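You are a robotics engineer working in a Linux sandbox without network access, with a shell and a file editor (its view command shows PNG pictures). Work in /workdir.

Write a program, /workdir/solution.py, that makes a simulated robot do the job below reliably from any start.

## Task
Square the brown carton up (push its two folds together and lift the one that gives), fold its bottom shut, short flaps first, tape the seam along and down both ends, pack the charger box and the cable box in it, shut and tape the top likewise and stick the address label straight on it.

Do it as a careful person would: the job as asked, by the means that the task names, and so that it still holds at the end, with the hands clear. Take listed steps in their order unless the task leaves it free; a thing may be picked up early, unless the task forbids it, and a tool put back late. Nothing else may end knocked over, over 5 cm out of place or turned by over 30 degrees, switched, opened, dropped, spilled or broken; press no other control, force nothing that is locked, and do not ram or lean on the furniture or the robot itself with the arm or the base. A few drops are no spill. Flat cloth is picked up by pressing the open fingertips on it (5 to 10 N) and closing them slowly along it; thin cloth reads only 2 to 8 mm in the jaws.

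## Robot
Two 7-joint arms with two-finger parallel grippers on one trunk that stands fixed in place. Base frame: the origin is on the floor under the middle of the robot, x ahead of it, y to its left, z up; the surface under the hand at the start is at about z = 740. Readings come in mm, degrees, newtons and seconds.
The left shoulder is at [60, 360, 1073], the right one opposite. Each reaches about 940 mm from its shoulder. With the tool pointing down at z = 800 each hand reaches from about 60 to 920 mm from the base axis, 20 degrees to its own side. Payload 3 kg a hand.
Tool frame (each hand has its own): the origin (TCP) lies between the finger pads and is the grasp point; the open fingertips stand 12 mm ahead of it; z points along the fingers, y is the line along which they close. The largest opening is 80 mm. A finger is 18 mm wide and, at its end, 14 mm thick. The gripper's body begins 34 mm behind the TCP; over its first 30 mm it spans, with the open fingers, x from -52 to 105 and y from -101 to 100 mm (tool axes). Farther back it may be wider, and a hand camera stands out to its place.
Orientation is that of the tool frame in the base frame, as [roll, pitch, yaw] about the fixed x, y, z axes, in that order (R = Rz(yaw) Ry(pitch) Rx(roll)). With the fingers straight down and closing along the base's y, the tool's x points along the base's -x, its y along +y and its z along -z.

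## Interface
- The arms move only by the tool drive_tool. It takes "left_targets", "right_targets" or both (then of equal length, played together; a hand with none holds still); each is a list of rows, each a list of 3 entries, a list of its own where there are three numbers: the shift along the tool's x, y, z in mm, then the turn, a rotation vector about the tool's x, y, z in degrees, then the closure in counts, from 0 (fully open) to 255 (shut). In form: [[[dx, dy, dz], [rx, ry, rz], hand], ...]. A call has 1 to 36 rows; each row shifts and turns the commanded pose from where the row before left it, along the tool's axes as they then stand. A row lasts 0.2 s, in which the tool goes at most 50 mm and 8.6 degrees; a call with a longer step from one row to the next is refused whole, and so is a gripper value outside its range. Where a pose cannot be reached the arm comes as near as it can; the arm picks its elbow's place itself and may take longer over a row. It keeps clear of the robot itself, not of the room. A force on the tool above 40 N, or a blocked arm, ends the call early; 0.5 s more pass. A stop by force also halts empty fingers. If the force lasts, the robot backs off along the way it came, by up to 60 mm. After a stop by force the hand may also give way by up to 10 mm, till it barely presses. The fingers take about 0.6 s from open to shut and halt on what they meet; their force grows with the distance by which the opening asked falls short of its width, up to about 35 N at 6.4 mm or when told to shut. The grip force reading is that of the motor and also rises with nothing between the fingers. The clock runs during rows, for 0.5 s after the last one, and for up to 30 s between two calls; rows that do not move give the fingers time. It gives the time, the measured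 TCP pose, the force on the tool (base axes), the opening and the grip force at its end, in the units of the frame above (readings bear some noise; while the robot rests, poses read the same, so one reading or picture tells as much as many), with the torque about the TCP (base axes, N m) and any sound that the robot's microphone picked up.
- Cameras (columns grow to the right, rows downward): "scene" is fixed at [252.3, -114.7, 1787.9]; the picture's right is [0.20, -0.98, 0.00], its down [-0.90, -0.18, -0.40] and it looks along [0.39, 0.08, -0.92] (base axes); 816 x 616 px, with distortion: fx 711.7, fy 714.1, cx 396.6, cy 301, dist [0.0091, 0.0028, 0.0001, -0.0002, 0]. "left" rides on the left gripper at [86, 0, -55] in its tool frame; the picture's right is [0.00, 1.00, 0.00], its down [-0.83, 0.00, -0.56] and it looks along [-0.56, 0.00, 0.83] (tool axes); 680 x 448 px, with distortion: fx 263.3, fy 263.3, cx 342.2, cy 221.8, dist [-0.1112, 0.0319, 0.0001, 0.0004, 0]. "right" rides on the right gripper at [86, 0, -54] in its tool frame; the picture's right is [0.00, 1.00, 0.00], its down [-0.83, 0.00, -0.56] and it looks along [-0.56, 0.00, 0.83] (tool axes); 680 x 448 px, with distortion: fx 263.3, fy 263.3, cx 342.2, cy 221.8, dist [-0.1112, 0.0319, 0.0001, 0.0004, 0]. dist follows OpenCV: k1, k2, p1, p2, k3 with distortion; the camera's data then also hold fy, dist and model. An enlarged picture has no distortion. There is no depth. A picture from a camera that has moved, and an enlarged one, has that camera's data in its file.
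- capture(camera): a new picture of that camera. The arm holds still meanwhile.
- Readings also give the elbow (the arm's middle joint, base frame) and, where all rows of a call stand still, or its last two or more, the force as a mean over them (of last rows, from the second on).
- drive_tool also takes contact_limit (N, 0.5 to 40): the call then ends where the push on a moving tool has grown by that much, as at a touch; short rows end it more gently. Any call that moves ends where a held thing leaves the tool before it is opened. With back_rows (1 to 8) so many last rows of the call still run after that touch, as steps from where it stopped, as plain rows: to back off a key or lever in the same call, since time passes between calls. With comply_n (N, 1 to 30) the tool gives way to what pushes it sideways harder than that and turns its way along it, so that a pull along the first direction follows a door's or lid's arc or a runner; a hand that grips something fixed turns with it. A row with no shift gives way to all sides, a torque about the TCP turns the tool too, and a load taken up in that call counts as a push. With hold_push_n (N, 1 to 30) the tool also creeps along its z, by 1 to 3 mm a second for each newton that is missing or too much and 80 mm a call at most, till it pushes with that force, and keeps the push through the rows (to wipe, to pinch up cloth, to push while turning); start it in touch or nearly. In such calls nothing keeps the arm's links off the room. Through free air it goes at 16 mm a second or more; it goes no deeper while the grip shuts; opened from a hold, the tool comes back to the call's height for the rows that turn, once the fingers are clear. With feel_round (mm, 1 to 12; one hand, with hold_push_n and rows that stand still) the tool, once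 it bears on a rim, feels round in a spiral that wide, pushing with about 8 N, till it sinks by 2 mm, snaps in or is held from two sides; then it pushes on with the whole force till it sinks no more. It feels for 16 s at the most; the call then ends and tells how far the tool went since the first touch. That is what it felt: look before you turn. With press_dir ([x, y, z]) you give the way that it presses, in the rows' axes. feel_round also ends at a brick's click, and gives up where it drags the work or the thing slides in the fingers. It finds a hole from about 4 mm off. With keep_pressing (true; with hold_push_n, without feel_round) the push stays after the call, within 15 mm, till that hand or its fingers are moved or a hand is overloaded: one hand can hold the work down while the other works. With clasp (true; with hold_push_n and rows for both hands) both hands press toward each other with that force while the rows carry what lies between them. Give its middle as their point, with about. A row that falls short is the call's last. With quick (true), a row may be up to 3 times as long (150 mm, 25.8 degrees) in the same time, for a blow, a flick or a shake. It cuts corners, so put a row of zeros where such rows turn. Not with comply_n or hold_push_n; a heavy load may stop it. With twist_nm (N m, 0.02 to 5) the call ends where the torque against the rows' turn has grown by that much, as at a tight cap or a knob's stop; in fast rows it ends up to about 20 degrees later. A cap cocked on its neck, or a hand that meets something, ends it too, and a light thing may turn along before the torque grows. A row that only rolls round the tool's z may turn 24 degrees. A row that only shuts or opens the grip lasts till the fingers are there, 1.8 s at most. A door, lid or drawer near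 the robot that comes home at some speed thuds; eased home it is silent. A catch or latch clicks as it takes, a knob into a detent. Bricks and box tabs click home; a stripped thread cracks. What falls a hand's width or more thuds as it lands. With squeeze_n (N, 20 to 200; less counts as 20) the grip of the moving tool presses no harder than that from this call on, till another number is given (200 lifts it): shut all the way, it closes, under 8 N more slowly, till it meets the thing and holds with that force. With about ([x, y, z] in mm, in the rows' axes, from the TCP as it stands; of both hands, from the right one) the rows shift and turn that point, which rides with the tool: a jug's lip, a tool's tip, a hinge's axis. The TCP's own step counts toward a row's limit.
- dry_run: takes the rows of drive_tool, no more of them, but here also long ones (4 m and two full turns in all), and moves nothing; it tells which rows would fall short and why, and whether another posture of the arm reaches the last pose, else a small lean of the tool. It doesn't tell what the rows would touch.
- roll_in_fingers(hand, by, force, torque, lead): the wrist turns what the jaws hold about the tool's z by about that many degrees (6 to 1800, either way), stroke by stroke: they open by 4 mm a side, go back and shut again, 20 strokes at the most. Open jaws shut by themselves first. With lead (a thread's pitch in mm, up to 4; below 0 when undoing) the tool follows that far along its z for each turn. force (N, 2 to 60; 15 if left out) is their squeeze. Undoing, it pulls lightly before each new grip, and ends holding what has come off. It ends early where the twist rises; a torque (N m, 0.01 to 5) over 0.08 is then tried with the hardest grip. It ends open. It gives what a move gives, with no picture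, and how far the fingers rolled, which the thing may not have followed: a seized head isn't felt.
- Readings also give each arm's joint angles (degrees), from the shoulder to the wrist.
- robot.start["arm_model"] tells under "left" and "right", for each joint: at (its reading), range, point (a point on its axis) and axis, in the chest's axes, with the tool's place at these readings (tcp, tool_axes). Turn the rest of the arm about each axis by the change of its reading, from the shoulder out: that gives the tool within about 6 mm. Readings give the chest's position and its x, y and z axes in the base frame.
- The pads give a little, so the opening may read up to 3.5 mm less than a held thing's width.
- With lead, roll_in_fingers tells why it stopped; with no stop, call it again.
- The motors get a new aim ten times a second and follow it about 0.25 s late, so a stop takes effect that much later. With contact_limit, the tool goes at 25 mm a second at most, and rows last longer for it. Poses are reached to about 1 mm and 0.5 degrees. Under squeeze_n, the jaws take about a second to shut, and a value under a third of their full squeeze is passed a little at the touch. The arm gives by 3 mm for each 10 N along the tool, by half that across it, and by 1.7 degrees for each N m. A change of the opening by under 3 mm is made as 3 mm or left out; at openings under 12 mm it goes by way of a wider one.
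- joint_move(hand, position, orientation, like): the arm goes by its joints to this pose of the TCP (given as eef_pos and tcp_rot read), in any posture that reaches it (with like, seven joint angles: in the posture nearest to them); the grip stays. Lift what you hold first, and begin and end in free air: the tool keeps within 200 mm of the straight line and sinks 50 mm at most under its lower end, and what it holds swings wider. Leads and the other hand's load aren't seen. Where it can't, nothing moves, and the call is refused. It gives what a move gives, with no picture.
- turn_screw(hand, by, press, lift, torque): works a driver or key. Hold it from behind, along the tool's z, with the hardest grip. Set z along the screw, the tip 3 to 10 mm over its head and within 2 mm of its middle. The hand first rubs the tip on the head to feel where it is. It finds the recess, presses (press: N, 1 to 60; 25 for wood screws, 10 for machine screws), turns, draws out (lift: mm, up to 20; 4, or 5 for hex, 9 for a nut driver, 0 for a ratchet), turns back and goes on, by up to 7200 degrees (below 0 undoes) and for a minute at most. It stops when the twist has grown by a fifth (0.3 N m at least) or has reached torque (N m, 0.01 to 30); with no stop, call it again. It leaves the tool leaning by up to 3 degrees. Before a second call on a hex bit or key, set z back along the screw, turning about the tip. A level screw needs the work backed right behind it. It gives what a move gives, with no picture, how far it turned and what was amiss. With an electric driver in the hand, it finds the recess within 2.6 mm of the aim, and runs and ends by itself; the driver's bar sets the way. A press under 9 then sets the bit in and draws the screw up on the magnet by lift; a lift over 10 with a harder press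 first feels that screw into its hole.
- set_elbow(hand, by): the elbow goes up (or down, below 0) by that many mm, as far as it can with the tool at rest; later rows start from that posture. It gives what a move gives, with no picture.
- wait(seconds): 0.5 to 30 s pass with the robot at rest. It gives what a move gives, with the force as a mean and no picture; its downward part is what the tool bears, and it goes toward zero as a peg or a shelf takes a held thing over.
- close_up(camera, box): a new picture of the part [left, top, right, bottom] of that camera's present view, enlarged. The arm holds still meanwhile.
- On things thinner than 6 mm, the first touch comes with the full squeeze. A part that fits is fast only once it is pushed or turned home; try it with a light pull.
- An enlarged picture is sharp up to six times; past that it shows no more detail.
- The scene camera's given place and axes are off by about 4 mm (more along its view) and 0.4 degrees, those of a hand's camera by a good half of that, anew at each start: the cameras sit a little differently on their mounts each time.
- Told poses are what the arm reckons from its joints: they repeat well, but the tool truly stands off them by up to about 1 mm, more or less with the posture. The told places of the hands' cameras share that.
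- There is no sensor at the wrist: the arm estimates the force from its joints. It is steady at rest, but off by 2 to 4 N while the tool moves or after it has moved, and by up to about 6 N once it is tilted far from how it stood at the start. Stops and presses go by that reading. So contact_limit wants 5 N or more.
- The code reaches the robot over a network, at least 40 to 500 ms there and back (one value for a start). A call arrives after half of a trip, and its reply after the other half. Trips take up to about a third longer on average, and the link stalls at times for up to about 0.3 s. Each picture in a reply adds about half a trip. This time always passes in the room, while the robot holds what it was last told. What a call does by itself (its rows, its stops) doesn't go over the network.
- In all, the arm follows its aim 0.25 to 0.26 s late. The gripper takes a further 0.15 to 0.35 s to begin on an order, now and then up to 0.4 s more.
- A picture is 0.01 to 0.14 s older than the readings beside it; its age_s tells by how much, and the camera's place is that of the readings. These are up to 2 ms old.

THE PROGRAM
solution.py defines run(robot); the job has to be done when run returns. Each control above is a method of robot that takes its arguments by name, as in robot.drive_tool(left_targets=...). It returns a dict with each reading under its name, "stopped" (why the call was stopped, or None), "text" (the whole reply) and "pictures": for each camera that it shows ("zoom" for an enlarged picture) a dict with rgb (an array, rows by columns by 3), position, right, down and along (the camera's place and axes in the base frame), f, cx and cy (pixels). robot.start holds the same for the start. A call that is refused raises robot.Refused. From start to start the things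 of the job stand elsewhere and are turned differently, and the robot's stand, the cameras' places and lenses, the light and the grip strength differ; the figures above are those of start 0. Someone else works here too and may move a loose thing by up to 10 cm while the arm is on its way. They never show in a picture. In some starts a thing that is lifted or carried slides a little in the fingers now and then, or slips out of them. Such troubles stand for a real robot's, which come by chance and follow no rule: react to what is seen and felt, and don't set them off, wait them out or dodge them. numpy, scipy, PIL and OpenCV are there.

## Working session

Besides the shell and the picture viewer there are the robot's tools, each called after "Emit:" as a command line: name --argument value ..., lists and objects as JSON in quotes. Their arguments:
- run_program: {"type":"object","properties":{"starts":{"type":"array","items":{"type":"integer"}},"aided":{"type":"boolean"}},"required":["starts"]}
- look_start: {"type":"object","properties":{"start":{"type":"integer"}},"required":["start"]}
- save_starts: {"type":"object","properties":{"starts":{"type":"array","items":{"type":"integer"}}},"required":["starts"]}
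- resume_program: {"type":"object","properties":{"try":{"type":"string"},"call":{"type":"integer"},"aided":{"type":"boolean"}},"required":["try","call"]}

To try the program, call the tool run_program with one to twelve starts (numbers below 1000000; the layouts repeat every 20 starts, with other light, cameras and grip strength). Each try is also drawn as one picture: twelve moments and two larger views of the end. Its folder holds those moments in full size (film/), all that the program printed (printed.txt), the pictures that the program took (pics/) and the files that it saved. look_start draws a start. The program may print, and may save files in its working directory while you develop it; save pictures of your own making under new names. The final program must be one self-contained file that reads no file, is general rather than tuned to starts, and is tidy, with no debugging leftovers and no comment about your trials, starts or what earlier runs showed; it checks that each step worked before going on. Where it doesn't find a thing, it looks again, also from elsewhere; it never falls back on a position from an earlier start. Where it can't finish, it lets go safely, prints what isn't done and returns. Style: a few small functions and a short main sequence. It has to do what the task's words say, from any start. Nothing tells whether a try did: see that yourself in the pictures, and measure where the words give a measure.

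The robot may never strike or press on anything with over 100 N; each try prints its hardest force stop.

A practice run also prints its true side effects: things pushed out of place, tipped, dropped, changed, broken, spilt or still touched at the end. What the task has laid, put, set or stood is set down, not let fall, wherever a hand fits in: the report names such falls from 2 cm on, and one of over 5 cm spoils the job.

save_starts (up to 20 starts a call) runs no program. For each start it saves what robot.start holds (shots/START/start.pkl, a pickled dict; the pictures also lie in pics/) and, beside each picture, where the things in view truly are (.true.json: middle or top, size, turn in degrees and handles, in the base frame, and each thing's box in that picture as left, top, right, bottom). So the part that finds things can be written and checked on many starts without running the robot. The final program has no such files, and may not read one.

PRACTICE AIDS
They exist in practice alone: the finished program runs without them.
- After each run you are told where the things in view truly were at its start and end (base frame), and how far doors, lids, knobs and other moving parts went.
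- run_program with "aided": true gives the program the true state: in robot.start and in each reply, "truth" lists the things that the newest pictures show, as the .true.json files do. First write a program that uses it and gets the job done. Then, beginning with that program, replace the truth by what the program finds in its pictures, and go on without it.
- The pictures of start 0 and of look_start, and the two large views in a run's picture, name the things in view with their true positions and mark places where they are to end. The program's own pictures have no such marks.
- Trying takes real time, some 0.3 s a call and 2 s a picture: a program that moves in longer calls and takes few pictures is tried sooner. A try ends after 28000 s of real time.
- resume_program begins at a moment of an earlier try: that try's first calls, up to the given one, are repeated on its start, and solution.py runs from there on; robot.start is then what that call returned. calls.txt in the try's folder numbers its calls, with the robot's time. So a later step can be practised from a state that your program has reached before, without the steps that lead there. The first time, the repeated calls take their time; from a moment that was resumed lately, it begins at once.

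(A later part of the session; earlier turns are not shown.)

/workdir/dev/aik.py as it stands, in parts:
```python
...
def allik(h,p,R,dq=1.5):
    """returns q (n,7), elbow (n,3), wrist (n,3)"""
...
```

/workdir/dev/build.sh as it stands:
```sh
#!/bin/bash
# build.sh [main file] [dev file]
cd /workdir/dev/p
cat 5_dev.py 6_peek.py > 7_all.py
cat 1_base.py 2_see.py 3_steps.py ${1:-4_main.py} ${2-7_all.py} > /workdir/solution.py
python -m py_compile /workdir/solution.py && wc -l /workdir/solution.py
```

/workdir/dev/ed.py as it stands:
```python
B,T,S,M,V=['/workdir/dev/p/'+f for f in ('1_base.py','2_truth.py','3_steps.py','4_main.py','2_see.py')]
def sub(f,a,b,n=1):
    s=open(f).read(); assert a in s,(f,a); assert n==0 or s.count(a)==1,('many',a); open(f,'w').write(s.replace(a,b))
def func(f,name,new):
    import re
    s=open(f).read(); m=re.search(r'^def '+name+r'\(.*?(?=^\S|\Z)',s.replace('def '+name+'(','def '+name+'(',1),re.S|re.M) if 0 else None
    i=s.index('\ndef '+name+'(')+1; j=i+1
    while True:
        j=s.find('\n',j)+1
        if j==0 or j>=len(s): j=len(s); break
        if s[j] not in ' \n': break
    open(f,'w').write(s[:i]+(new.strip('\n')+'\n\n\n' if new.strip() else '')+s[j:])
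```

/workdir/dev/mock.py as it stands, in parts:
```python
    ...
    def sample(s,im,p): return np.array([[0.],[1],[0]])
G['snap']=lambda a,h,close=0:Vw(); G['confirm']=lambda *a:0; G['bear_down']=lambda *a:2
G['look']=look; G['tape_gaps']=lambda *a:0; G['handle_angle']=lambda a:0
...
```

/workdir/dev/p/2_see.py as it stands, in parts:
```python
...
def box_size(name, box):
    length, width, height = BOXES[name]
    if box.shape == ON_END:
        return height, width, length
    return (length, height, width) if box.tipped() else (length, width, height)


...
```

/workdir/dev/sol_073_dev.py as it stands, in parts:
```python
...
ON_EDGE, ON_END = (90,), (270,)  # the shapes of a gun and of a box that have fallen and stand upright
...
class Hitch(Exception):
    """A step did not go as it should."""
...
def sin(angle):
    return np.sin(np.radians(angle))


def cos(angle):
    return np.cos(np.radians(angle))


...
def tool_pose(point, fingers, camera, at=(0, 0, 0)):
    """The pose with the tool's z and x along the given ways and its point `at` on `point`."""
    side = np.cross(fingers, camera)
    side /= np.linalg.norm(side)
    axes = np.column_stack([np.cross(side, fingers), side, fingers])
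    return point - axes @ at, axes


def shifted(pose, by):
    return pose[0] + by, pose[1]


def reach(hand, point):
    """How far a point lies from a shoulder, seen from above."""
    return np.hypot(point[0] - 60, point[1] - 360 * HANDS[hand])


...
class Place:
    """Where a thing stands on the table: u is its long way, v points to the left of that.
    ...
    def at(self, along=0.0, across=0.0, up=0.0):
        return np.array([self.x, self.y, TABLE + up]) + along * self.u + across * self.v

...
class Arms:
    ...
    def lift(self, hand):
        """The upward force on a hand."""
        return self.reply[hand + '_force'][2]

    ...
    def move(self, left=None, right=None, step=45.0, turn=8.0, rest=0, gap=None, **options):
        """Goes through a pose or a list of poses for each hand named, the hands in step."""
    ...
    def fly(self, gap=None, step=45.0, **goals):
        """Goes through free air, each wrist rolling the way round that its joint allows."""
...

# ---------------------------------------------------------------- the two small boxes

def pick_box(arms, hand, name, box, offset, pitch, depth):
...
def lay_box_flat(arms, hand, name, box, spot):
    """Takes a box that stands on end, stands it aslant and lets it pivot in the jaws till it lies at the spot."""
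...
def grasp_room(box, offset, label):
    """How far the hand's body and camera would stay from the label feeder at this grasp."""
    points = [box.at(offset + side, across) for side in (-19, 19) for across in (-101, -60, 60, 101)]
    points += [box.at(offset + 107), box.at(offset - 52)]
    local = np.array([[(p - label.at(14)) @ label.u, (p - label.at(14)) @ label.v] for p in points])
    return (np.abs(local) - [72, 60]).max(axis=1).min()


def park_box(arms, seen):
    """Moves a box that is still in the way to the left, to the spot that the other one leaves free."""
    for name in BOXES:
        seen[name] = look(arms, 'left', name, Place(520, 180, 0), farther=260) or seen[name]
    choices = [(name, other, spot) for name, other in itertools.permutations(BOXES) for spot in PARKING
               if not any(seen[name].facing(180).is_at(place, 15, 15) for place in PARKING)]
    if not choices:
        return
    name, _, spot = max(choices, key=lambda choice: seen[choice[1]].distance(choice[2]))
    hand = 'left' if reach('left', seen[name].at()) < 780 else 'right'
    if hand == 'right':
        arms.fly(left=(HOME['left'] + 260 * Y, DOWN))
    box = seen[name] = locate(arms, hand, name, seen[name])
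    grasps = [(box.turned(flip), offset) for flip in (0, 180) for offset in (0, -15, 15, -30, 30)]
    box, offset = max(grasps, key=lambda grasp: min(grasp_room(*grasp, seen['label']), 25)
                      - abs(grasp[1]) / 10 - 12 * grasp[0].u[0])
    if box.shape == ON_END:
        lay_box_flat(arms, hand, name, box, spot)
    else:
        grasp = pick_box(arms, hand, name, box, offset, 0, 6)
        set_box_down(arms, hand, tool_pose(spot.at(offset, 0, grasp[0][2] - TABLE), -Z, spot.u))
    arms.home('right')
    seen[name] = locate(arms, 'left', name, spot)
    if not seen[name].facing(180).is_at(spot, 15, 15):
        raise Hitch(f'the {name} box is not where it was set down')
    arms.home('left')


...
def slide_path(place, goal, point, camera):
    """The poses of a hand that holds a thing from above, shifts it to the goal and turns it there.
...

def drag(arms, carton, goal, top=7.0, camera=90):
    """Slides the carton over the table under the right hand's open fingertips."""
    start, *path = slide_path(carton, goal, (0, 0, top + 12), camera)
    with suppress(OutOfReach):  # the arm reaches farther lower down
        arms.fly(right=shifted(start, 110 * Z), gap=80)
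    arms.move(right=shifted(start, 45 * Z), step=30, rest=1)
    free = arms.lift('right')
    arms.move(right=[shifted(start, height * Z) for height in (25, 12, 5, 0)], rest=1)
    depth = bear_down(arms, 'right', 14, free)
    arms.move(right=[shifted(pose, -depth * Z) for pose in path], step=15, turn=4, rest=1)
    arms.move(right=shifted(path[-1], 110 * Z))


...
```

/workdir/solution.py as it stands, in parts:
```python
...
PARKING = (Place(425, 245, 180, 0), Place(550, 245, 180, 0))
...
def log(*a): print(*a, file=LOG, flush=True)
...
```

```bash
cd /workdir/dev; cat > e_074b.py <<'EOF'
from ed import *
s=open(S).read()
# move bear_down into Arms-independent helpers at the top, add slide_under
func(S,'drag','''
def drag(arms, carton, goal, top=7.0, camera=90):
    """Slides the carton over the table under the right hand's open fingertips."""
    slide_under(arms, 'right', 80, *slide_path(carton, goal, (0, 0, top + 12), camera))
''')
func(S,'bear_down','')
sub(S,'''# ---------------------------------------------------------------- the two small boxes
''','''# ---------------------------------------------------------------- pressing and sliding

def bear_down(arms, hand, force, free=0.0):
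    """Lowers a hand in small steps till it presses with about that force, and tells by how much."""
    depth = 0.0
    while arms.lift(hand) - free < force - 3:
        step = min(4, 0.28 * (force + free - arms.lift(hand)))
        depth += step
        if depth > 28:
            raise Hitch('there is nothing to press on')
        arms.move(rest=2, **{hand: shifted(arms.aim[hand], -step * Z)})
    return depth


def slide_under(arms, hand, gap, start, *path):
    """Presses the fingertips on a thing and takes it along over the table."""
    with suppress(OutOfReach):  # the arm reaches farther lower down
        arms.fly(gap=gap, **{hand: shifted(start, 110 * Z)})
    arms.move(step=30, rest=1, **{hand: shifted(start, 45 * Z)})
    free = arms.lift(hand)
    arms.move(rest=1, **{hand: [shifted(start, height * Z) for height in (25, 12, 5, 0)]})
    depth = bear_down(arms, hand, 14, free)
    arms.move(step=15, turn=4, rest=1, **{hand: [shifted(pose, -depth * Z) for pose in path]})
    arms.move(**{hand: shifted(path[-1], 110 * Z)})


# ---------------------------------------------------------------- the two small boxes
''')
sub(S,'''def park_box(arms, seen):''','''def pull_box(arms, hand, name, box, label):
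    """Draws a box toward the robot, along the side of the label feeder."""
    spot = max((Place(box.x, box.y, yaw) for yaw in (180, 150, 210, 120, 240, 90, 270)),
               key=lambda place: min(grasp_room(place, 0, label), 25))
    start = tool_pose(box.at(up=box_size(name, box)[2]), X * sin(10) - Z * cos(10), spot.u, (0, 0, 12))
    slide_under(arms, hand, 0, start, shifted(start, -80 * label.u))


def park_box(arms, seen):''')
sub(S,'''    hand = 'left' if reach('left', seen[name].at()) < 780 else 'right'
''','''    hand = 'left' if reach('left', seen[name].at()) < max(770, reach('right', seen[name].at())) else 'right'
''')
sub(S,'''    if box.shape == ON_END:
        lay_box_flat(arms, hand, name, box, spot)
    else:''','''    if grasp_room(box, offset, seen['label']) < 0 or reach(hand, box.at(offset)) > 775:
        pull_box(arms, hand, name, box, seen['label'])
        raise Hitch(f'the {name} box had to be drawn nearer first')
    if box.shape == ON_END:
        lay_box_flat(arms, hand, name, box, spot)
    else:''')
EOF
python e_074b.py; ./build.sh; cat p/x6.py; cat mock.py | head -60
```

```text
1455 /workdir/solution.py


# ---- box drop practice
class Dropped(Exception): pass
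real_set = set_box_down
def drop_set(arms, hand, pose, above=90.0):
    if above < 150 or not PLAN: return real_set(arms, hand, pose, above)
    y = PLAN.pop(0)
    a, b = arms.aim[hand], shifted(pose, above * Z)
    f = np.clip((a[0][1] - y) / (a[0][1] - b[0][1]), 0, 1)
    old = arms.drive
    def drive(rows, order):
        for h, poses in rows.items():
            order[h + '_targets'] = [[(a[1].T @ (b[0] - a[0])).tolist(), turn_between(a[1], b[1]).tolist(), 255 if i < f * len(poses) - 1.5 else 0] for i, (a, b) in enumerate(zip([arms.aim[h]] + poses, poses))][:int(f * len(poses)) + 2]
        arms.reply = arms.robot.drive_tool(**order)
    arms.drive = drive
    arms.fly(**{hand: b}); del arms.drive
    arms.aim[hand] = arms.pose(hand); arms.gap[hand] = 80
    arms.reply = arms.robot.wait(seconds=2); arms.robot.capture(camera='scene')
    log('DROP', y)
    raise Dropped
def drop_pack(arms, seen, *names):
    global set_box_down
    rng = np.random.default_rng(int(abs(arms.robot.start['left_eef_pos'][0]) * 10) + SEED + len(names))
    PLAN[:] = [rng.uniform(110, 190)]
    set_box_down = drop_set
    while True:
        try: ok = attempt(arms, pack_box, seen, *names); break
        except Dropped: _withdraw(arms)
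    set_box_down = real_set
    if not ok: raise SystemExit
PLAN, SEED = [], 0
JOB[14] = ('drop charger', drop_pack, 'charger'); JOB[15] = ('drop cable', drop_pack, 'cable', 'charger')
"""offline reach check: python mock.py layout..."""
import sys,re,json,glob,inspect; sys.path.insert(0,'/workdir/dev')
import numpy as np, aik, warnings; warnings.simplefilter('ignore')
np.set_printoptions(precision=0,suppress=True,linewidth=200)
src=''.join(open('/workdir/dev/p/'+f).read() for f in ('1_base.py','2_see.py','3_steps.py','4_main.py'))
G={}; exec(compile(src,'sol','exec'),G); Rot=G['Rotation']; Place=G['Place']
import os; M0=float(os.environ.get('M0',12)); F0=float(os.environ.get('F0',10))
def true_place(T,k):
    if k=='flat': t=T['brown carton']; p=np.array(t['centre'][:2])+70*G['heading'](t['yaw'])[:2]; return Place(*p,t['yaw'])
    t=T[{'gun':'red tape gun','label':'address label'}.get(k,k+' box')]; return Place(*t['centre'][:2],t['yaw']+(0 if k=='gun' else 90),*([] if k=='label' else [0]))
G['true_place']=true_place
GUN={2:(757,-575,15),3:(680,-640,-10),6:(680,-550,10),7:(700,-520,5),9:(690,-480,15),10:(600,-520,25),13:(600,-500,15),14:(700,-470,25),15:(720,-440,-12),16:(640,-530,0),18:(716,-436,-3)}
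HAND=np.array([[x,y,z] for x in(-19,19) for y in(-101,-50,0,50,101) for z in(-41,-64,-87,-110)]+[[-52,y,z] for y in(-16,16) for z in(-46,-83)]+[[95,y,-49] for y in(-13,13)]+[[107,y,-68] for y in(-13,13)])
class R:
    Refused=KeyError
    def __init__(s,n):
        s.P={'left':(np.array([500.,250,1050]),G['DOWN']),'right':(np.array([550.,-250,1020]),G['DOWN'])}; s.q={h:np.array([5,-10,7,135,3,55,10.]) for h in s.P}; s.t=0; s.log={}; s.open={'left':80,'right':80}
        T={}
        for f in glob.glob(f'/workdir/shots/{n}/pics/*.true.json'):
            for v in json.load(open(f)).values():
                if isinstance(v,list): T.update({t['name'].replace('brown carton ',''):t for t in v if isinstance(t,dict)})
        if 'red tape gun' not in T: T['red tape gun']=dict(centre=GUN[n][:2],yaw=GUN[n][2])
        if 'brown carton' not in T: t=T['inside']; T['brown carton']=dict(centre=np.array(t.get('centre',t.get('top')))-44*G['heading'](t['yaw']-90),yaw=t['yaw'])
        s.seen={'carton' if k=='flat' else k:G['true_place'](T,k) for k in ('flat','gun','label','charger','cable')}
        s.start=s.rep()
    def rep(s):
        r=dict(clock=s.t,stopped=None,text='')
        st=[f.function for f in inspect.stack(0)]
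        for h,(p,M) in s.P.items():
            r[h+'_eef_pos']=p; r[h+'_tcp_rot']=Rot.from_matrix(M).as_euler('xyz',degrees=True); r[h+'_joint angles']=s.q[h]; r[h+'_force']=[0,0,0]; r[h+'_grip_force']=22; r[h+'_torque']=[0,0,0]
            r[h+'_opening']=50 if 'pick_box' in st else 3 if 'swing' in st else 22
        return r
    def joint_move(s,hand,position,orientation,like): s.q[hand]=np.array(like,float); return s.rep()
    def wait(s,seconds): s.t+=seconds; return s.rep()
    def drive_tool(s,**k):
        st=[f for f in inspect.stack(0) if f.filename=='sol' and f.function not in('drive','move','both','fly','jaws','attempt','run','home','roll','locate','lower','hold')]
        key=(st[-1].function if st else 'run',st[0].lineno if st else 0)
        for h in s.P:
            rows=k.get(h+'_targets',[]); assert len(rows)<=36
            for i,(d,w,g) in enumerate(rows):
                assert np.linalg.norm(d)<=50 and np.linalg.norm(w)<=8.6,(key,d,w)
                p,M=s.P[h]; s.P[h]=p,M=p+M@d,M@Rot.from_rotvec(w,degrees=True).as_matrix()
                if i%2==0 or i==len(rows)-1:
                    q,m,E,W=aik.allik(h,p,M,3); ok=(abs(q[:,4])<150)&(E[:,2]>1050)&(E[:,1]*G['HANDS'][h]>100)&(abs(q[:,0])<130)&(abs(q[:,2])<130)&(abs(q[:,6]-s.q[h][6])<70)
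                    if ok.any():
                        j=np.argmax(np.where(ok,np.minimum(m,30)-0.15*abs(q-s.q[h]).max(1),-1e3)); s.q[h]=q[j]; mm=m[ok].max()
                    else: mm=-1
                    pts=p+HAND@M.T; L=s.seen['label']; d=pts-L.at(); d=np.c_[d@L.u,d@L.v,d[:,2]]; fd=min((np.abs(d-[26,0,0])-[59,60,76]).max(1).min(),(np.abs(d-[0,0,75])-[57,38,1]).max(1).min())
                    e=s.log.setdefault(key+(h,),[99,None,999,999,999])
                    if mm<e[0]: e[0],e[1]=mm,(st[0].lineno if st else 0,p,s.q[h])
                    e[2]=min(e[2],pts[:,2].min()-740); e[3]=min(e[3],fd); e[4]=min(e[4],(765+.65*(pts[:,2]-740)-pts[:,0])[pts[:,1]<100].min(initial=999))
        s.t+=0.2*max(len(v) for v in k.values() if isinstance(v,list))+0.8
        r=s.rep(); r['text']='heard: rip'; return r
def look(arms,hand,kind,guess,middle=0,farther=0,side=0):
    _,up,d,sl=G['KINDS'][kind]; arms.fly(**{hand:G['view_pose'](hand,guess.at(up=up+middle),d+farther,sl,side)})
    st=[f for f in inspect.stack(0)]; fn=[f.function for f in st]
    if kind=='flat' and getattr(arms,'dr',0): return G['FLAT_STATION']
    if kind=='flat': arms.dr=1
    if kind=='tube': return guess.shaped(90)
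    if 'spread_flaps' in fn: return Place(guess.x,guess.y,guess.yaw,-45,0 if st[fn.index('spread_flaps')].frame.f_locals['long'] else -28)
```

```bash
cd /workdir/dev; grep -H "HITCH" ../runs/06[0457]_*/log.txt ../runs/07[03]_*/log.txt | sed -E 's/\.\.\/runs\///; s/\/log.txt:HITCH//; s/:[0-9]+//g; s/\(the readings.*//; s/; the commanded.*//' | awk '{k=$0; if(k!=p) print; p=k}' | cut -c1-190
```

```text
060_start200 ['shut_and_tape', 'lower_gun', 'return_gun'] the "gun" thing is no longer where it was
060_start201 ['park_box', 'pick_box'] the charger box is not in the jaws
060_start201 ['park_box', 'pick_box', 'move'] stopped in row 4 (left hand): the held thing left the tool
060_start201 ['shut_and_tape', 'lower_gun', 'move'] stopped in row 10 (right hand): the held thing left the tool
060_start202 ['fold_short_flaps', 'both', 'move'] stopped in row 11 (left hand): the force on the tool passed its limit at 56 N 
060_start202 ['fold_short_flaps', 'both', 'move'] stopped in row 6 (left hand): the force on the tool passed its limit at 52 N 
060_start202 ['fold_short_flaps', 'both', 'move'] stopped in row 9 (right hand): the force on the tool passed its limit at 46 N 
060_start202 ['fold_short_flaps', 'both', 'move'] stopped in row 10 (left hand): the arm was blocked (hand on something outside)
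060_start202 ['fold_short_flaps', 'fly', 'move'] the left hand cannot reach
060_start203 ['fold_short_flaps', 'both', 'move'] stopped in row 14 (left hand): the force on the tool passed its limit at 45 N 
060_start203 ['fold_short_flaps', 'locate'] nothing of the kind "open" is to be seen
060_start204 ['park_box', 'pick_box'] the fingers do not get round the cable box
060_start205 ['pack_box', 'pick_box'] the fingers do not get round the charger box
060_start206 ['stick_label'] the label does not lie straight on the carton
060_start206 ['stick_label', 'pick_label', 'locate'] nothing of the kind "label" is to be seen
060_start209 ['park_box', 'set_box_down', 'fly'] stopped in row 1 (left hand): the held thing left the tool
060_start209 ['park_box', 'locate'] nothing of the kind "charger" is to be seen
064_start202 ['park_box', 'pick_box'] the fingers do not get round the cable box
064_start202 ['shut_and_tape', 'lay_tape', 'roll'] stopped in row 21 (right hand): the force on the tool passed its limit at 47 N 
064_start202 ['shut_and_tape', 'recover_gun', 'bring'] the right hand cannot reach
064_start203 ['shut_and_tape', 'lower_gun', 'move'] stopped in row 15 (right hand): the force on the tool passed its limit at 40 N 
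064_start203 ['shut_and_tape', 'lay_tape'] the tape does not stick
064_start203 ['stick_label', 'pick_label', 'locate'] nothing of the kind "label" is to be seen
064_start211 ['park_box', 'pick_box', 'confirm'] the "cable" thing is no longer where it was
064_start211 ['park_box', 'pick_box', 'g'] the left hand cannot reach
064_start211 ['shut_and_tape'] the tape does not cover the seam and both ends
064_start211 ['stick_label', 'pick_label', 'move'] the left hand cannot reach
064_start212 ['pack_box', 'move', 'drive'] stopped in row 4 (left hand): the held thing left the tool
064_start212 ['shut_and_tape', 'g', 'raise_gun'] stopped in row 14 (right hand): the held thing left the tool
064_start214 ['park_box', 'pick_box', 'confirm'] the "cable" thing is no longer where it was
065_start215 ['pack_box', 'pick_box', 'move'] stopped in row 4 (left hand): the held thing left the tool
065_start215 ['check_label', 'locate'] nothing of the kind "shut" is to be seen
065_start217 ['park_box', 'pick_box'] the fingers do not get round the charger box
065_start218 ['pack_box', 'pick_box', 'confirm'] the "cable" thing is no longer where it was
065_start219 ['pack_box', 'move', 'drive'] stopped in row 4 (left hand): the held thing left the tool
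065_start219 ['shut_and_tape'] the tape does not cover the seam and both ends
065_start221 ['shut_and_tape', 'lower_gun', 'move'] stopped in row 11 (right hand): the held thing left the tool
065_start221 ['shut_and_tape', 'fold_long_flaps', 'both'] the left hand cannot reach
065_start221 ['shut_and_tape', 'slide_carton', 'drag'] stopped in row 5 (right hand): the force on the tool passed its limit at 41 N 
065_start221 ['shut_and_tape', 'slide_carton', 'drag'] stopped in row 2 (right hand): the force on the tool passed its limit at 41 N 
065_start221 ['shut_and_tape', 'slide_carton', 'locate'] nothing of the kind "open" is to be seen
065_start231 ['park_box', 'set_box_down', 'fly'] stopped in row 4 (left hand): the held thing left the tool
065_start231 ['shut_and_tape'] the tape does not cover the seam and both ends
065_start231 ['shut_and_tape', 'lay_tape', 'g'] there is nothing to press on
065_start231 ['shut_and_tape', 'lay_tape'] the tape does not stick
065_start231 ['shut_and_tape', 'lay_tape', 'g'] there is nothing to press on
067_start215 ['park_box', 'set_box_down', 'g'] stopped in row 1 (left hand): the held thing left the tool
067_start215 ['park_box', 'pick_box', 'move'] stopped in row 4 (left hand): the held thing left the tool
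067_start221 ['pack_box', 'pick_box', 'confirm'] the "cable" thing is no longer where it was
067_start223 ['park_box', 'set_box_down'] something is in the way of the box
067_start225 ['park_box', 'pick_box', 'move'] stopped in row 4 (left hand): the held thing left the tool
067_start225 ['shut_and_tape', 'lay_tape', 'roll'] stopped in row 7 (right hand): the held thing left the tool
067_start225 ['shut_and_tape', 'recover_gun', 'bring'] the tape gun is not in the jaws
067_start231 ['pack_box', 'set_box_down', 'fly'] stopped in row 4 (left hand): the held thing left the tool
067_start231 ['fold_short_flaps', 'both', 'move'] stopped in row 17 (right hand): the force on the tool passed its limit at 44 N 
067_start231 ['fold_short_flaps', 'both', 'move'] stopped in row 16 (right hand): the force on the tool passed its limit at 48 N 
067_start231 ['fold_short_flaps', 'both', 'move'] stopped in row 17 (right hand): the force on the tool passed its limit at 50 N 
067_start231 ['fold_short_flaps', 'both', 'move'] stopped in row 17 (right hand): the force on the tool passed its limit at 45 N 
067_start231 ['fold_short_flaps', 'both', 'move'] stopped in row 17 (right hand): the force on the tool passed its limit at 48 N 
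067_start231 ['fold_short_flaps', 'both', 'move'] stopped in row 18 (right hand): the force on the tool passed its limit at 46 N 
070_start401 ['park_box', 'pick_box', 'confirm'] the "charger" thing is no longer where it was
070_start401 ['pack_box', 'pick_box', 'move'] stopped in row 4 (left hand): the held thing left the tool
070_start403 ['park_box', 'set_box_down', 'fly'] stopped in row 5 (left hand): the held thing left the tool
070_start403 ['stick_label', 'lay_label', 'move'] stopped in row 16 (left hand): the held thing left the tool
070_start407 ['shut_and_tape', 'lay_tape', 'roll'] stopped in row 25 (right hand): the held thing left the tool
070_start407 ['shut_and_tape', 'lay_tape', 'roll'] stopped in row 12 (right hand): the held thing left the tool
070_start408 ['stick_label', 'lay_label', 'pick_label'] stopped in row 1 (left hand): the force on the tool passed its limit at 40 N 
070_start408 ['stick_label', 'lay_label', 'pick_label'] nothing of the kind "label" is to be seen
070_start409 ['park_box', 'pick_box', 'jaws'] stopped in row 1 (left hand): the force on the tool passed its limit at 40 N 
070_start409 ['shut_and_tape', 'g', 'raise_gun'] stopped in row 16 (right hand): the held thing left the tool
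070_start409 ['shut_and_tape', 'g', 'raise_gun'] stopped in row 11 (right hand): the held thing left the tool
070_start409 ['shut_and_tape', 'lay_tape', 'roll'] stopped in row 6 (right hand): the held thing left the tool
073_start408 ['park_box', 'pick_box', 'confirm'] the "cable" thing is no longer where it was
073_start410 ['pack_box', 'pick_box', 'confirm'] the "charger" thing is no longer where it was
073_start413 ['shut_and_tape', 'lay_tape', 'hold'] stopped in row 13 (left hand): the force on the tool passed its limit at 40 N 
073_start414 ['stick_label', 'locate'] nothing of the kind "shut" is to be seen
073_start414 ['stick_label', 'slide_carton', 'locate'] nothing of the kind "shut" is to be seen
073_start415 ['shut_and_tape', 'lay_tape', 'roll'] stopped in row 25 (right hand): the held thing left the tool
073_start416 ['park_box', 'pick_box', 'confirm'] the "charger" thing is no longer where it was
073_start416 ['park_box', 'pick_box', 'fly'] the right hand cannot reach
073_start416 ['park_box', 'pick_box', 'g'] the left hand cannot reach
073_start416 ['park_box', 'pick_box', 'fly'] the right hand cannot reach
073_start416 ['park_box', 'pick_box', 'g'] the left hand cannot reach
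073_start416 ['park_box', 'pick_box', 'fly'] the right hand cannot reach
073_start416 ['park_box', 'pick_box', 'g'] the left hand cannot reach
073_start418 ['shut_and_tape', 'lay_tape', 'roll'] stopped in row 7 (right hand): the held thing left the tool
```

```bash
cd /workdir/dev; cat > e_074c.py <<'EOF'
from ed import *
sub(S,'''    """Draws a box toward the robot, along the side of the label feeder."""''','''    """Draws a box that cannot be taken where it lies toward the robot, along the side of the label feeder."""''')
sub(S,'''shifted(start, -80 * label.u))
''','''shifted(start, -80 * label.u))
    raise Hitch(f'the {name} box had to be drawn nearer first')
''')
sub(S,'''        pull_box(arms, hand, name, box, seen['label'])
        raise Hitch(f'the {name} box had to be drawn nearer first')
''','''        pull_box(arms, hand, name, box, seen['label'])
''')
sub(S,'''    if box.shape == ON_END:
        spot = max(PARKING''','''    if grasp_room(box, -47, seen['label']) < 0:
        pull_box(arms, 'left', name, box, seen['label'])
    if box.shape == ON_END:
        spot = max(PARKING''')
EOF
python e_074c.py; cat > p/x10.py <<'EOF'


# ---- pull practice
PULLED = set()
_pick = pick_box
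def pick_box(arms, hand, name, box, offset, pitch, depth):
    label = sys._getframe(1).f_locals.get('seen', {}).get('label')
    if depth == 6 and name not in PULLED and box.x > 600 and np.hypot(label.x - 759, label.y - 140) > 8:
        PULLED.add(name); log('PULL', name, box.x, box.y); pull_box(arms, hand, name, box, label)
    return _pick(arms, hand, name, box, offset, pitch, depth)
EOF
./build.sh; cat p/x10.py >> ../solution.py; python -m py_compile ../solution.py; python - <<'EOF'
from vtest import *
import aik
for hand,b,l in (('left',Place(765,24,-21,0),Place(759,140,-19)),('right',Place(738,-102,-41,0),Place(810,75,18)),('left',Place(757,239,96,0),Place(860,173,-23)),('left',Place(830,300,96,0),Place(860,173,-23)),('right',Place(780,-20,96,0),Place(860,173,-23)),('left',Place(649,62,57,0),Place(775,77,-7))):
    spot = max((Place(b.x, b.y, yaw) for yaw in (180, 150, 210, 120, 240, 90, 270)), key=lambda place: min(grasp_room(place, 0, l), 25))
    start = tool_pose(b.at(up=30), X * sin(10) - Z * cos(10), spot.u, (0, 0, 12))
    out=[]
    for up in (110,45,0):
        q,m,E,W=aik.allik(hand,start[0]+up*Z,start[1],3); out.append(round(float(m.max()),0) if len(m) else None)
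    print(hand,b.x,b.y,spot.yaw,round(grasp_room(spot,0,l)),out)
EOF
```

```text
1457 /workdir/solution.py
left 765 24 270 -1 [25.0, 25.0, 24.0]
right 738 -102 210 59 [61.0, 54.0, 49.0]
left 757 239 120 11 [64.0, 57.0, 52.0]
left 830 300 240 14 [53.0, 46.0, 41.0]
right 780 -20 180 49 [47.0, 40.0, 35.0]
left 649 62 210 14 [65.0, 61.0, 56.0]
```

```bash
cd /workdir/dev; python - <<'EOF'
from ed import *
sub(S,'''for yaw in (180, 150, 210, 120, 240, 90, 270)),
               key=lambda place: min(grasp_room(place, 0, label), 25))''','''for yaw in range(90, 271, 15)),
               key=lambda place: min(grasp_room(place, 0, label), 25) - 5 * place.u[0])''')
EOF
./build.sh; cat p/x10.py >> ../solution.py; python -m py_compile ../solution.py
```

```text
1457 /workdir/solution.py
```

Emit:
run_program --starts '[416,421,422,423,424,425,426,427,429,431,434,437]'

```text
start 416: the program ran to its end; ended at 1027 s after 455 calls; force stops 1, the hardest at 49 N; side effects: none; picture: runs/074_start416/film.png
truly, at the start (base frame, mm): brown carton middle [562.0, -201.0, 742.0], turned -116.0 degrees; charger box middle [678.0, -17.0, 758.0], turned -112.0 degrees; brown carton inside top [522.0, -182.0, 813.0], turned -116.0 degrees; cable box middle [555.0, 198.0, 753.0], turned -86.0 degrees; address label middle [759.0, 140.0, 815.0], turned -109.0 degrees; brown carton back wall middle [500.0, -327.0, 751.0], turned to 178.0 degrees (shut 90.0, open 0.0); brown carton back bottom flap middle [423.0, -289.0, 751.0], turned to 0.0 degrees (shut 90.0, open 0.0); brown carton right wall middle [487.0, -354.0, 744.0], turned to 2.0 degrees (shut 90.0, open 0.0); brown carton back top flap middle [578.0, -365.0, 751.0], turned to 0.0 degrees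 (shut 90.0, open 0.0); brown carton right bottom flap middle [413.0, -317.0, 744.0], turned to -0.0 degrees (shut 90.0, open 0.0); brown carton right top flap middle [561.0, -390.0, 744.0], turned to -0.0 degrees (shut 90.0, open 0.0); brown carton left wall middle [575.0, -174.0, 748.0], turned to 2.0 degrees (shut 90.0, open 0.0); brown carton front bottom flap middle [485.0, -163.0, 742.0], turned to 0.0 degrees (shut 90.0, open 0.0); brown carton left bottom flap middle [501.0, -138.0, 748.0], turned to 0.0 degrees (shut 90.0, open 0.0); brown carton front top flap middle [640.0, -239.0, 742.0], turned to 0.0 degrees (shut 90.0, open 0.0); brown carton left top flap middle [649.0, -211.0, 748.0], turned to 0.0 degrees (shut 90.0, open 0.0)
truly, at the end (base frame, mm): brown carton middle [491.0, -59.0, 792.0], turned -1.0 degrees; address label middle [507.0, -111.0, 845.0], turned -91.0 degrees; brown carton back top flap middle [493.0, -167.0, 843.0], turned to 90.2 degrees (shut 90.0, open 0.0); brown carton left top flap middle [425.0, -129.0, 839.0], turned to 90.0 degrees (shut 90.0, open 0.0); brown carton back wall middle [492.0, -203.0, 792.0], turned to 91.9 degrees (shut 90.0, open 0.0); brown carton right top flap middle [557.0, -134.0, 839.0], turned to 90.0 degrees (shut 90.0, open 0.0); brown carton front top flap middle [490.0, -95.0, 843.0], turned to 90.3 degrees (shut 90.0, open 0.0); brown carton left wall middle [389.0, -129.0, 792.0], turned to 88.1 degrees (shut 90.0, open 0.0); brown carton back bottom flap middle [493.0, -167.0, 742.0], turned to 90.0 degrees (shut 90.0, open 0.0); brown carton right wall middle [593.0, -134.0, 792.0], turned to 88.1 degrees (shut 90.0, open 0.0); red tape gun middle [637.0, -531.0, 769.0], turned -6.0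 degrees
truly, parts that move: brown carton back wall turns from 90 (shut) to 0 (open) degrees: 178 at the start, 45 to 178 on the way, 91.9 at the end; brown carton back bottom flap turns from 90 (shut) to 0 (open) degrees: 0 at the start, -57.4 to 90.7 on the way, 90 at the end; brown carton right wall turns from 90 (shut) to 0 (open) degrees: 2 at the start, 2 to 135 on the way, 88.1 at the end; brown carton back top flap turns from 90 (shut) to 0 (open) degrees: 0 at the start, -54.2 to 90.6 on the way, 90.2 at the end; brown carton right bottom flap turns from 90 (shut) to 0 (open) degrees: -0 at the start, -0 to 158.2 on the way, 89.7 at the end; brown carton right top flap turns from 90 (shut) to 0 (open) degrees: -0 at the start, -24.7 to 153.3 on the way, 90 at the end; brown carton left wall turns from 90 (shut) to 0 (open) degrees: 2 at the start, 2 to 135 on the way, 88.1 at the end; brown carton front bottom flap turns from 90 (shut) to 0 (open) degrees: 0 at the start, -61.8 to 90.5 on the way, 90 at the end
shut_and_tape: stopped in row 13 (right hand): the force on the tool passed its limit at 49 N (the readings are from after the stop); the commanded pose is now the measured one
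DONE

start 421: the program ran to its end; ended at 1073 s after 456 calls; force stops 0; side effects: none; picture: runs/074_start421/film.png
truly, at the start (base frame, mm): brown carton middle [629.0, -121.0, 742.0], turned -107.0 degrees; charger box middle [653.0, 101.0, 758.0], turned -41.0 degrees; brown carton inside top [586.0, -108.0, 813.0], turned -107.0 degrees; cable box middle [710.0, 241.0, 753.0], turned -124.0 degrees; address label middle [876.0, 153.0, 815.0], turned -79.0 degrees; brown carton back bottom flap middle [506.0, -230.0, 751.0], turned to 0.0 degrees (shut 90.0, open 0.0); brown carton right bottom flap middle [501.0, -260.0, 744.0], turned to -0.0 degrees (shut 90.0, open 0.0); brown carton back wall middle [588.0, -254.0, 751.0], turned to 178.0 degrees (shut 90.0, open 0.0); brown carton right wall middle [580.0, -284.0, 744.0], turned to 2.0 degrees (shut 90.0, open 0.0); brown carton front bottom flap middle [546.0, -96.0, 742.0], turned to 0.0 degrees (shut 90.0, open 0.0); brown carton left bottom flap middle [558.0, -68.0, 748.0], turned to 0.0 degrees (shut 90.0, open 0.0); brown carton left wall middle [637.0, -92.0, 748.0], turned to 2.0 degrees (shut 90.0, open 0.0); brown carton back top flap middle [671.0, -279.0, 751.0], turned to 0.0 degrees (shut 90.0, open 0.0); brown carton right top flap middle [659.0, -307.0, 744.0], turned to -0.0 degrees (shut 90.0, open 0.0); brown carton front top flap middle [711.0, -145.0, 742.0], turned to 0.0 degrees (shut 90.0, open 0.0); brown carton left top flap middle [716.0, -115.0, 748.0], turned to 0.0 degrees (shut 90.0, open 0.0)
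truly, at the end (base frame, mm): brown carton middle [496.0, -58.0, 792.0], turned -4.0 degrees; address label middle [508.0, -108.0, 845.0], turned -94.0 degrees; brown carton back top flap middle [490.0, -166.0, 843.0], turned to 90.3 degrees (shut 90.0, open 0.0); brown carton back wall middle [487.0, -201.0, 792.0], turned to 91.3 degrees (shut 90.0, open 0.0); brown carton left top flap middle [425.0, -124.0, 838.0], turned to 91.7 degrees (shut 90.0, open 0.0); brown carton right top flap middle [557.0, -135.0, 839.0], turned to 90.0 degrees (shut 90.0, open 0.0); brown carton front top flap middle [493.0, -93.0, 843.0], turned to 90.3 degrees (shut 90.0, open 0.0); brown carton left wall middle [390.0, -122.0, 792.0], turned to 88.7 degrees (shut 90.0, open 0.0); brown carton right wall middle [593.0, -137.0, 792.0], turned to 88.7 degrees (shut 90.0, open 0.0); red tape gun middle [664.0, -477.0, 769.0], turned 9.0 degrees
truly, parts that move: brown carton back bottom flap turns from 90 (shut) to 0 (open) degrees: 0 at the start, -59.7 to 90.6 on the way, 90 at the end; brown carton right bottom flap turns from 90 (shut) to 0 (open) degrees: -0 at the start, -0 to 156.4 on the way, 89.7 at the end; brown carton back wall turns from 90 (shut) to 0 (open) degrees: 178 at the start, 45 to 178 on the way, 91.3 at the end; brown carton right wall turns from 90 (shut) to 0 (open) degrees: 2 at the start, 2 to 135 on the way, 88.7 at the end; brown carton front bottom flap turns from 90 (shut) to 0 (open) degrees: 0 at the start, -58.8 to 90.5 on the way, 90 at the end; brown carton left bottom flap turns from 90 (shut) to 0 (open) degrees: 0 at the start, 0 to 154 on the way, 89.7 at the end; brown carton left wall turns from 90 (shut) to 0 (open) degrees: 2 at the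 start, 2 to 135 on the way, 88.7 at the end; brown carton back top flap turns from 90 (shut) to 0 (open) degrees: 0 at the start, -57.2 to 90.5 on the way, 90.3 at the end
park_box: the charger box had to be drawn nearer first
park_box: the cable box had to be drawn nearer first
DONE

start 422: the program ran to its end; ended at 1025 s after 464 calls; force stops 1, the hardest at 40 N; side effects: none; picture: runs/074_start422/film.png
truly, at the start (base frame, mm): brown carton middle [507.0, -219.0, 742.0], turned -149.0 degrees; charger box middle [693.0, -116.0, 758.0], turned -159.0 degrees; brown carton inside top [484.0, -181.0, 813.0], turned -149.0 degrees; cable box middle [649.0, 62.0, 753.0], turned 147.0 degrees; address label middle [775.0, 77.0, 815.0], turned -97.0 degrees; brown carton front top flap middle [552.0, -293.0, 742.0], turned to 0.0 degrees (shut 90.0, open 0.0); brown carton left top flap middle [576.0, -274.0, 748.0], turned to 0.0 degrees (shut 90.0, open 0.0); brown carton back top flap middle [432.0, -366.0, 751.0], turned to 0.0 degrees (shut 90.0, open 0.0); label feeder middle [801.0, 74.0, 777.0], turned -97.0 degrees; brown carton left wall middle [533.0, -204.0, 748.0], turned to 2.0 degrees (shut 90.0, open 0.0); brown carton back wall middle [388.0, -292.0, 751.0], turned to 178.0 degrees (shut 90.0, open 0.0); brown carton left bottom flap middle [490.0, -133.0, 748.0], turned to 0.0 degrees (shut 90.0, open 0.0); brown carton front bottom flap middle [462.0, -146.0, 742.0], turned to 0.0 degrees (shut 90.0, open 0.0); brown carton back bottom flap middle [343.0, -218.0, 751.0], turned to 0.0 degrees (shut 90.0, open 0.0); red tape gun middle [667.0, -616.0, 769.0], turned 21.0 degrees; leaflet middle [882.0, -258.0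, 873.0], turned -99.0 degrees
truly, at the end (base frame, mm): brown carton middle [490.0, -56.0, 792.0], turned -2.0 degrees; address label middle [502.0, -107.0, 845.0], turned -91.0 degrees; brown carton back top flap middle [490.0, -164.0, 843.0], turned to 90.2 degrees (shut 90.0, open 0.0); brown carton back wall middle [488.0, -200.0, 792.0], turned to 91.5 degrees (shut 90.0, open 0.0); brown carton left top flap middle [423.0, -125.0, 839.0], turned to 90.0 degrees (shut 90.0, open 0.0); brown carton right top flap middle [555.0, -131.0, 839.0], turned to 90.0 degrees (shut 90.0, open 0.0); brown carton front top flap middle [488.0, -92.0, 843.0], turned to 90.3 degrees (shut 90.0, open 0.0); brown carton left wall middle [387.0, -125.0, 792.0], turned to 88.5 degrees (shut 90.0, open 0.0); brown carton right wall middle [591.0, -132.0, 792.0], turned to 88.5 degrees (shut 90.0, open 0.0)
truly, parts that move: brown carton front top flap turns from 90 (shut) to 0 (open) degrees: 0 at the start, -54.7 to 90.4 on the way, 90.3 at the end; brown carton left top flap turns from 90 (shut) to 0 (open) degrees: 0 at the start, -25.5 to 156.1 on the way, 90 at the end; brown carton back top flap turns from 90 (shut) to 0 (open) degrees: 0 at the start, -60.3 to 90.5 on the way, 90.2 at the end; brown carton left wall turns from 90 (shut) to 0 (open) degrees: 2 at the start, 2 to 135 on the way, 88.5 at the end; brown carton back wall turns from 90 (shut) to 0 (open) degrees: 178 at the start, 45 to 178 on the way, 91.5 at the end; brown carton left bottom flap turns from 90 (shut) to 0 (open) degrees: 0 at the start, 0 to 151.9 on the way, 89.7 at the end; brown carton front bottom flap turns from 90 (shut) to 0 (open) degrees: 0 at the start, -60.6 to 90.4 on the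 way, 90 at the end; brown carton back bottom flap turns from 90 (shut) to 0 (open) degrees: 0 at the start, -64.8 to 90.6 on the way, 90 at the end
park_box: stopped in row 5 (left hand): the force on the tool passed its limit at 40 N (the readings are from after the stop); the commanded pose is now the measured one
park_box: the charger box had to be drawn nearer first
DONE

start 423: the program ran to its end; ended at 1147 s after 486 calls; force stops 0; side effects: none; picture: runs/074_start423/film.png
truly, at the start (base frame, mm): brown carton middle [657.0, -209.0, 742.0], turned -108.0 degrees; charger box middle [616.0, 23.0, 758.0], turned 47.0 degrees; brown carton inside top [614.0, -195.0, 813.0], turned -108.0 degrees; cable box middle [456.0, 166.0, 753.0], turned 154.0 degrees; address label middle [795.0, 62.0, 815.0], turned -104.0 degrees; brown carton back bottom flap middle [531.0, -314.0, 751.0], turned to 0.0 degrees (shut 90.0, open 0.0); brown carton back wall middle [613.0, -341.0, 751.0], turned to 178.0 degrees (shut 90.0, open 0.0); brown carton back top flap middle [695.0, -368.0, 751.0], turned to 0.0 degrees (shut 90.0, open 0.0); brown carton front bottom flap middle [575.0, -181.0, 742.0], turned to 0.0 degrees (shut 90.0, open 0.0); brown carton left bottom flap middle [588.0, -154.0, 748.0], turned to 0.0 degrees (shut 90.0, open 0.0); brown carton left wall middle [666.0, -180.0, 748.0], turned to 2.0 degrees (shut 90.0, open 0.0); red tape gun middle [582.0, -626.0, 769.0], turned -7.0 degrees; brown carton front top flap middle [739.0, -236.0, 742.0], turned to 0.0 degrees (shut 90.0, open 0.0); brown carton left top flap middle [745.0, -206.0, 748.0], turned to 0.0 degrees (shut 90.0, open 0.0); leaflet middle [893.0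, -335.0, 873.0], turned -99.0 degrees; label feeder middle [820.0, 56.0, 777.0], turned -104.0 degrees
truly, at the end (base frame, mm): brown carton middle [494.0, -54.0, 792.0], turned -1.0 degrees; address label middle [494.0, -104.0, 845.0], turned -91.0 degrees; brown carton back top flap middle [495.0, -162.0, 843.0], turned to 90.3 degrees (shut 90.0, open 0.0); brown carton back wall middle [494.0, -197.0, 792.0], turned to 91.3 degrees (shut 90.0, open 0.0); brown carton left top flap middle [428.0, -123.0, 839.0], turned to 90.3 degrees (shut 90.0, open 0.0); brown carton right top flap middle [560.0, -127.0, 839.0], turned to 90.0 degrees (shut 90.0, open 0.0); brown carton front top flap middle [493.0, -89.0, 843.0], turned to 90.3 degrees (shut 90.0, open 0.0); brown carton left wall middle [392.0, -123.0, 792.0], turned to 88.7 degrees (shut 90.0, open 0.0); brown carton right wall middle [596.0, -128.0, 792.0], turned to 88.7 degrees (shut 90.0, open 0.0)
truly, parts that move: brown carton back bottom flap turns from 90 (shut) to 0 (open) degrees: 0 at the start, -55 to 90.5 on the way, 90 at the end; brown carton back wall turns from 90 (shut) to 0 (open) degrees: 178 at the start, 45 to 178 on the way, 91.3 at the end; brown carton back top flap turns from 90 (shut) to 0 (open) degrees: 0 at the start, -51.6 to 90.6 on the way, 90.3 at the end; brown carton front bottom flap turns from 90 (shut) to 0 (open) degrees: 0 at the start, -65.2 to 90.4 on the way, 90 at the end; brown carton left bottom flap turns from 90 (shut) to 0 (open) degrees: 0 at the start, 0 to 153 on the way, 89.7 at the end; brown carton left wall turns from 90 (shut) to 0 (open) degrees: 2 at the start, 2 to 135 on the way, 88.7 at the end; brown carton front top flap turns from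 90 (shut) to 0 (open) degrees: 0 at the start, -63 to 90.4 on the way, 90.3 at the end; brown carton left top flap turns from 90 (shut) to 0 (open) degrees: 0 at the start, -25.2 to 156.7 on the way, 90.3 at the end
park_box: the charger box had to be drawn nearer first
shut_and_tape: the tape does not stick
DONE

start 424: the program ran to its end; ended at 1019 s after 438 calls; force stops 0; side effects: none; picture: runs/074_start424/film.png
truly, at the start (base frame, mm): brown carton middle [517.0, -236.0, 742.0], turned -34.0 degrees; charger box middle [738.0, -102.0, 758.0], turned -131.0 degrees; brown carton inside top [493.0, -274.0, 813.0], turned -34.0 degrees; cable box middle [573.0, 122.0, 753.0], turned -129.0 degrees; address label middle [810.0, 75.0, 815.0], turned -72.0 degrees; label feeder middle [834.0, 83.0, 777.0], turned -72.0 degrees; brown carton back bottom flap middle [586.0, -386.0, 751.0], turned to 0.0 degrees (shut 90.0, open 0.0); brown carton front bottom flap middle [470.0, -308.0, 742.0], turned to 0.0 degrees (shut 90.0, open 0.0); brown carton left bottom flap middle [447.0, -289.0, 748.0], turned to 0.0 degrees (shut 90.0, open 0.0); brown carton right bottom flap middle [614.0, -399.0, 744.0], turned to -0.0 degrees (shut 90.0, open 0.0); brown carton back wall middle [634.0, -314.0, 751.0], turned to 178.0 degrees (shut 90.0, open 0.0); red tape gun middle [579.0, -603.0, 769.0], turned 37.0 degrees; brown carton left wall middle [492.0, -220.0, 748.0], turned to 2.0 degrees (shut 90.0, open 0.0); brown carton left top flap middle [538.0, -151.0, 748.0], turned to 0.0 degrees (shut 90.0, open 0.0); brown carton front top flap middle [565.0, -164.0, 742.0], turned to 0.0 degrees (shut 90.0, open 0.0); brown carton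 back top flap middle [682.0, -242.0, 751.0], turned to 0.0 degrees (shut 90.0, open 0.0)
truly, at the end (base frame, mm): brown carton middle [492.0, -58.0, 792.0], turned -4.0 degrees; address label middle [500.0, -111.0, 845.0], turned -95.0 degrees; brown carton back top flap middle [489.0, -166.0, 843.0], turned to 90.2 degrees (shut 90.0, open 0.0); brown carton back wall middle [486.0, -202.0, 792.0], turned to 91.7 degrees (shut 90.0, open 0.0); brown carton left top flap middle [423.0, -125.0, 839.0], turned to 90.1 degrees (shut 90.0, open 0.0); brown carton right top flap middle [555.0, -135.0, 839.0], turned to 90.0 degrees (shut 90.0, open 0.0); brown carton front top flap middle [489.0, -94.0, 843.0], turned to 90.3 degrees (shut 90.0, open 0.0); brown carton left wall middle [387.0, -123.0, 792.0], turned to 88.3 degrees (shut 90.0, open 0.0); brown carton back bottom flap middle [489.0, -166.0, 742.0], turned to 90.0 degrees (shut 90.0, open 0.0); brown carton right wall middle [591.0, -137.0, 792.0], turned to 88.3 degrees (shut 90.0, open 0.0); red tape gun middle [592.0, -592.0, 769.0], turned 38.0 degrees
truly, parts that move: brown carton back bottom flap turns from 90 (shut) to 0 (open) degrees: 0 at the start, -59.4 to 90.5 on the way, 90 at the end; brown carton front bottom flap turns from 90 (shut) to 0 (open) degrees: 0 at the start, -61.9 to 90.4 on the way, 90 at the end; brown carton left bottom flap turns from 90 (shut) to 0 (open) degrees: 0 at the start, 0 to 154.8 on the way, 89.7 at the end; brown carton right bottom flap turns from 90 (shut) to 0 (open) degrees: -0 at the start, -0 to 154.4 on the way, 89.7 at the end; brown carton back wall turns from 90 (shut) to 0 (open) degrees: 178 at the start, 45 to 178 on the way, 91.7 at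 the end; brown carton left wall turns from 90 (shut) to 0 (open) degrees: 2 at the start, 2 to 135 on the way, 88.3 at the end; brown carton left top flap turns from 90 (shut) to 0 (open) degrees: 0 at the start, -25.2 to 156.9 on the way, 90.1 at the end; brown carton front top flap turns from 90 (shut) to 0 (open) degrees: 0 at the start, -58.7 to 90.5 on the way, 90.3 at the end
park_box: the charger box had to be drawn nearer first
DONE

start 425: the program ran to its end; ended at 1110 s after 462 calls; force stops 0; side effects: none; picture: runs/074_start425/film.png
truly, at the start (base frame, mm): brown carton middle [612.0, -93.0, 742.0], turned -103.0 degrees; charger box middle [717.0, 146.0, 758.0], turned 157.0 degrees; brown carton inside top [568.0, -83.0, 813.0], turned -103.0 degrees; cable box middle [605.0, 235.0, 753.0], turned -81.0 degrees; address label middle [857.0, 233.0, 815.0], turned -69.0 degrees; brown carton back bottom flap middle [496.0, -210.0, 751.0], turned to 0.0 degrees (shut 90.0, open 0.0); brown carton front bottom flap middle [528.0, -73.0, 742.0], turned to 0.0 degrees (shut 90.0, open 0.0); brown carton back wall middle [580.0, -229.0, 751.0], turned to 178.0 degrees (shut 90.0, open 0.0); brown carton left bottom flap middle [538.0, -45.0, 748.0], turned to 0.0 degrees (shut 90.0, open 0.0); brown carton left wall middle [619.0, -63.0, 748.0], turned to 2.0 degrees (shut 90.0, open 0.0); brown carton back top flap middle [664.0, -248.0, 751.0], turned to 0.0 degrees (shut 90.0, open 0.0); brown carton front top flap middle [696.0, -112.0, 742.0], turned to 0.0 degrees (shut 90.0, open 0.0); brown carton left top flap middle [699.0, -82.0, 748.0], turned to 0.0 degrees (shut 90.0, open 0.0); red tape gun middle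 [686.0, -416.0, 769.0], turned 21.0 degrees
truly, at the end (base frame, mm): brown carton middle [493.0, -57.0, 792.0], turned -3.0 degrees; address label middle [494.0, -108.0, 845.0], turned -92.0 degrees; brown carton back top flap middle [493.0, -165.0, 843.0], turned to 90.1 degrees (shut 90.0, open 0.0); brown carton back wall middle [491.0, -201.0, 793.0], turned to 92.5 degrees (shut 90.0, open 0.0); brown carton left top flap middle [426.0, -124.0, 839.0], turned to 89.9 degrees (shut 90.0, open 0.0); brown carton right top flap middle [558.0, -134.0, 839.0], turned to 89.9 degrees (shut 90.0, open 0.0); brown carton front top flap middle [491.0, -93.0, 843.0], turned to 90.2 degrees (shut 90.0, open 0.0); brown carton left wall middle [390.0, -124.0, 792.0], turned to 87.5 degrees (shut 90.0, open 0.0); brown carton right wall middle [594.0, -135.0, 792.0], turned to 87.5 degrees (shut 90.0, open 0.0)
truly, parts that move: brown carton back bottom flap turns from 90 (shut) to 0 (open) degrees: 0 at the start, -56.4 to 90.5 on the way, 89.9 at the end; brown carton front bottom flap turns from 90 (shut) to 0 (open) degrees: 0 at the start, -59.8 to 90.4 on the way, 89.9 at the end; brown carton back wall turns from 90 (shut) to 0 (open) degrees: 178 at the start, 45 to 178 on the way, 92.5 at the end; brown carton left bottom flap turns from 90 (shut) to 0 (open) degrees: 0 at the start, 0 to 155.5 on the way, 89.7 at the end; brown carton left wall turns from 90 (shut) to 0 (open) degrees: 2 at the start, 2 to 135 on the way, 87.5 at the end; brown carton back top flap turns from 90 (shut) to 0 (open) degrees: 0 at the start, -55.5 to 90.4 on the way, 90.1 at the end; brown carton front top flap turns from 90 (shut) to 0 (open) degrees: 0 at the start, -59.1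 to 90.4 on the way, 90.2 at the end; brown carton left top flap turns from 90 (shut) to 0 (open) degrees: 0 at the start, -25.1 to 154.9 on the way, 89.9 at the end
park_box: the cable box had to be drawn nearer first
park_box: the charger box had to be drawn nearer first
DONE

start 426: the program ran to its end; ended at 1208 s after 465 calls; force stops 0; side effects: none; picture: runs/074_start426/film.png
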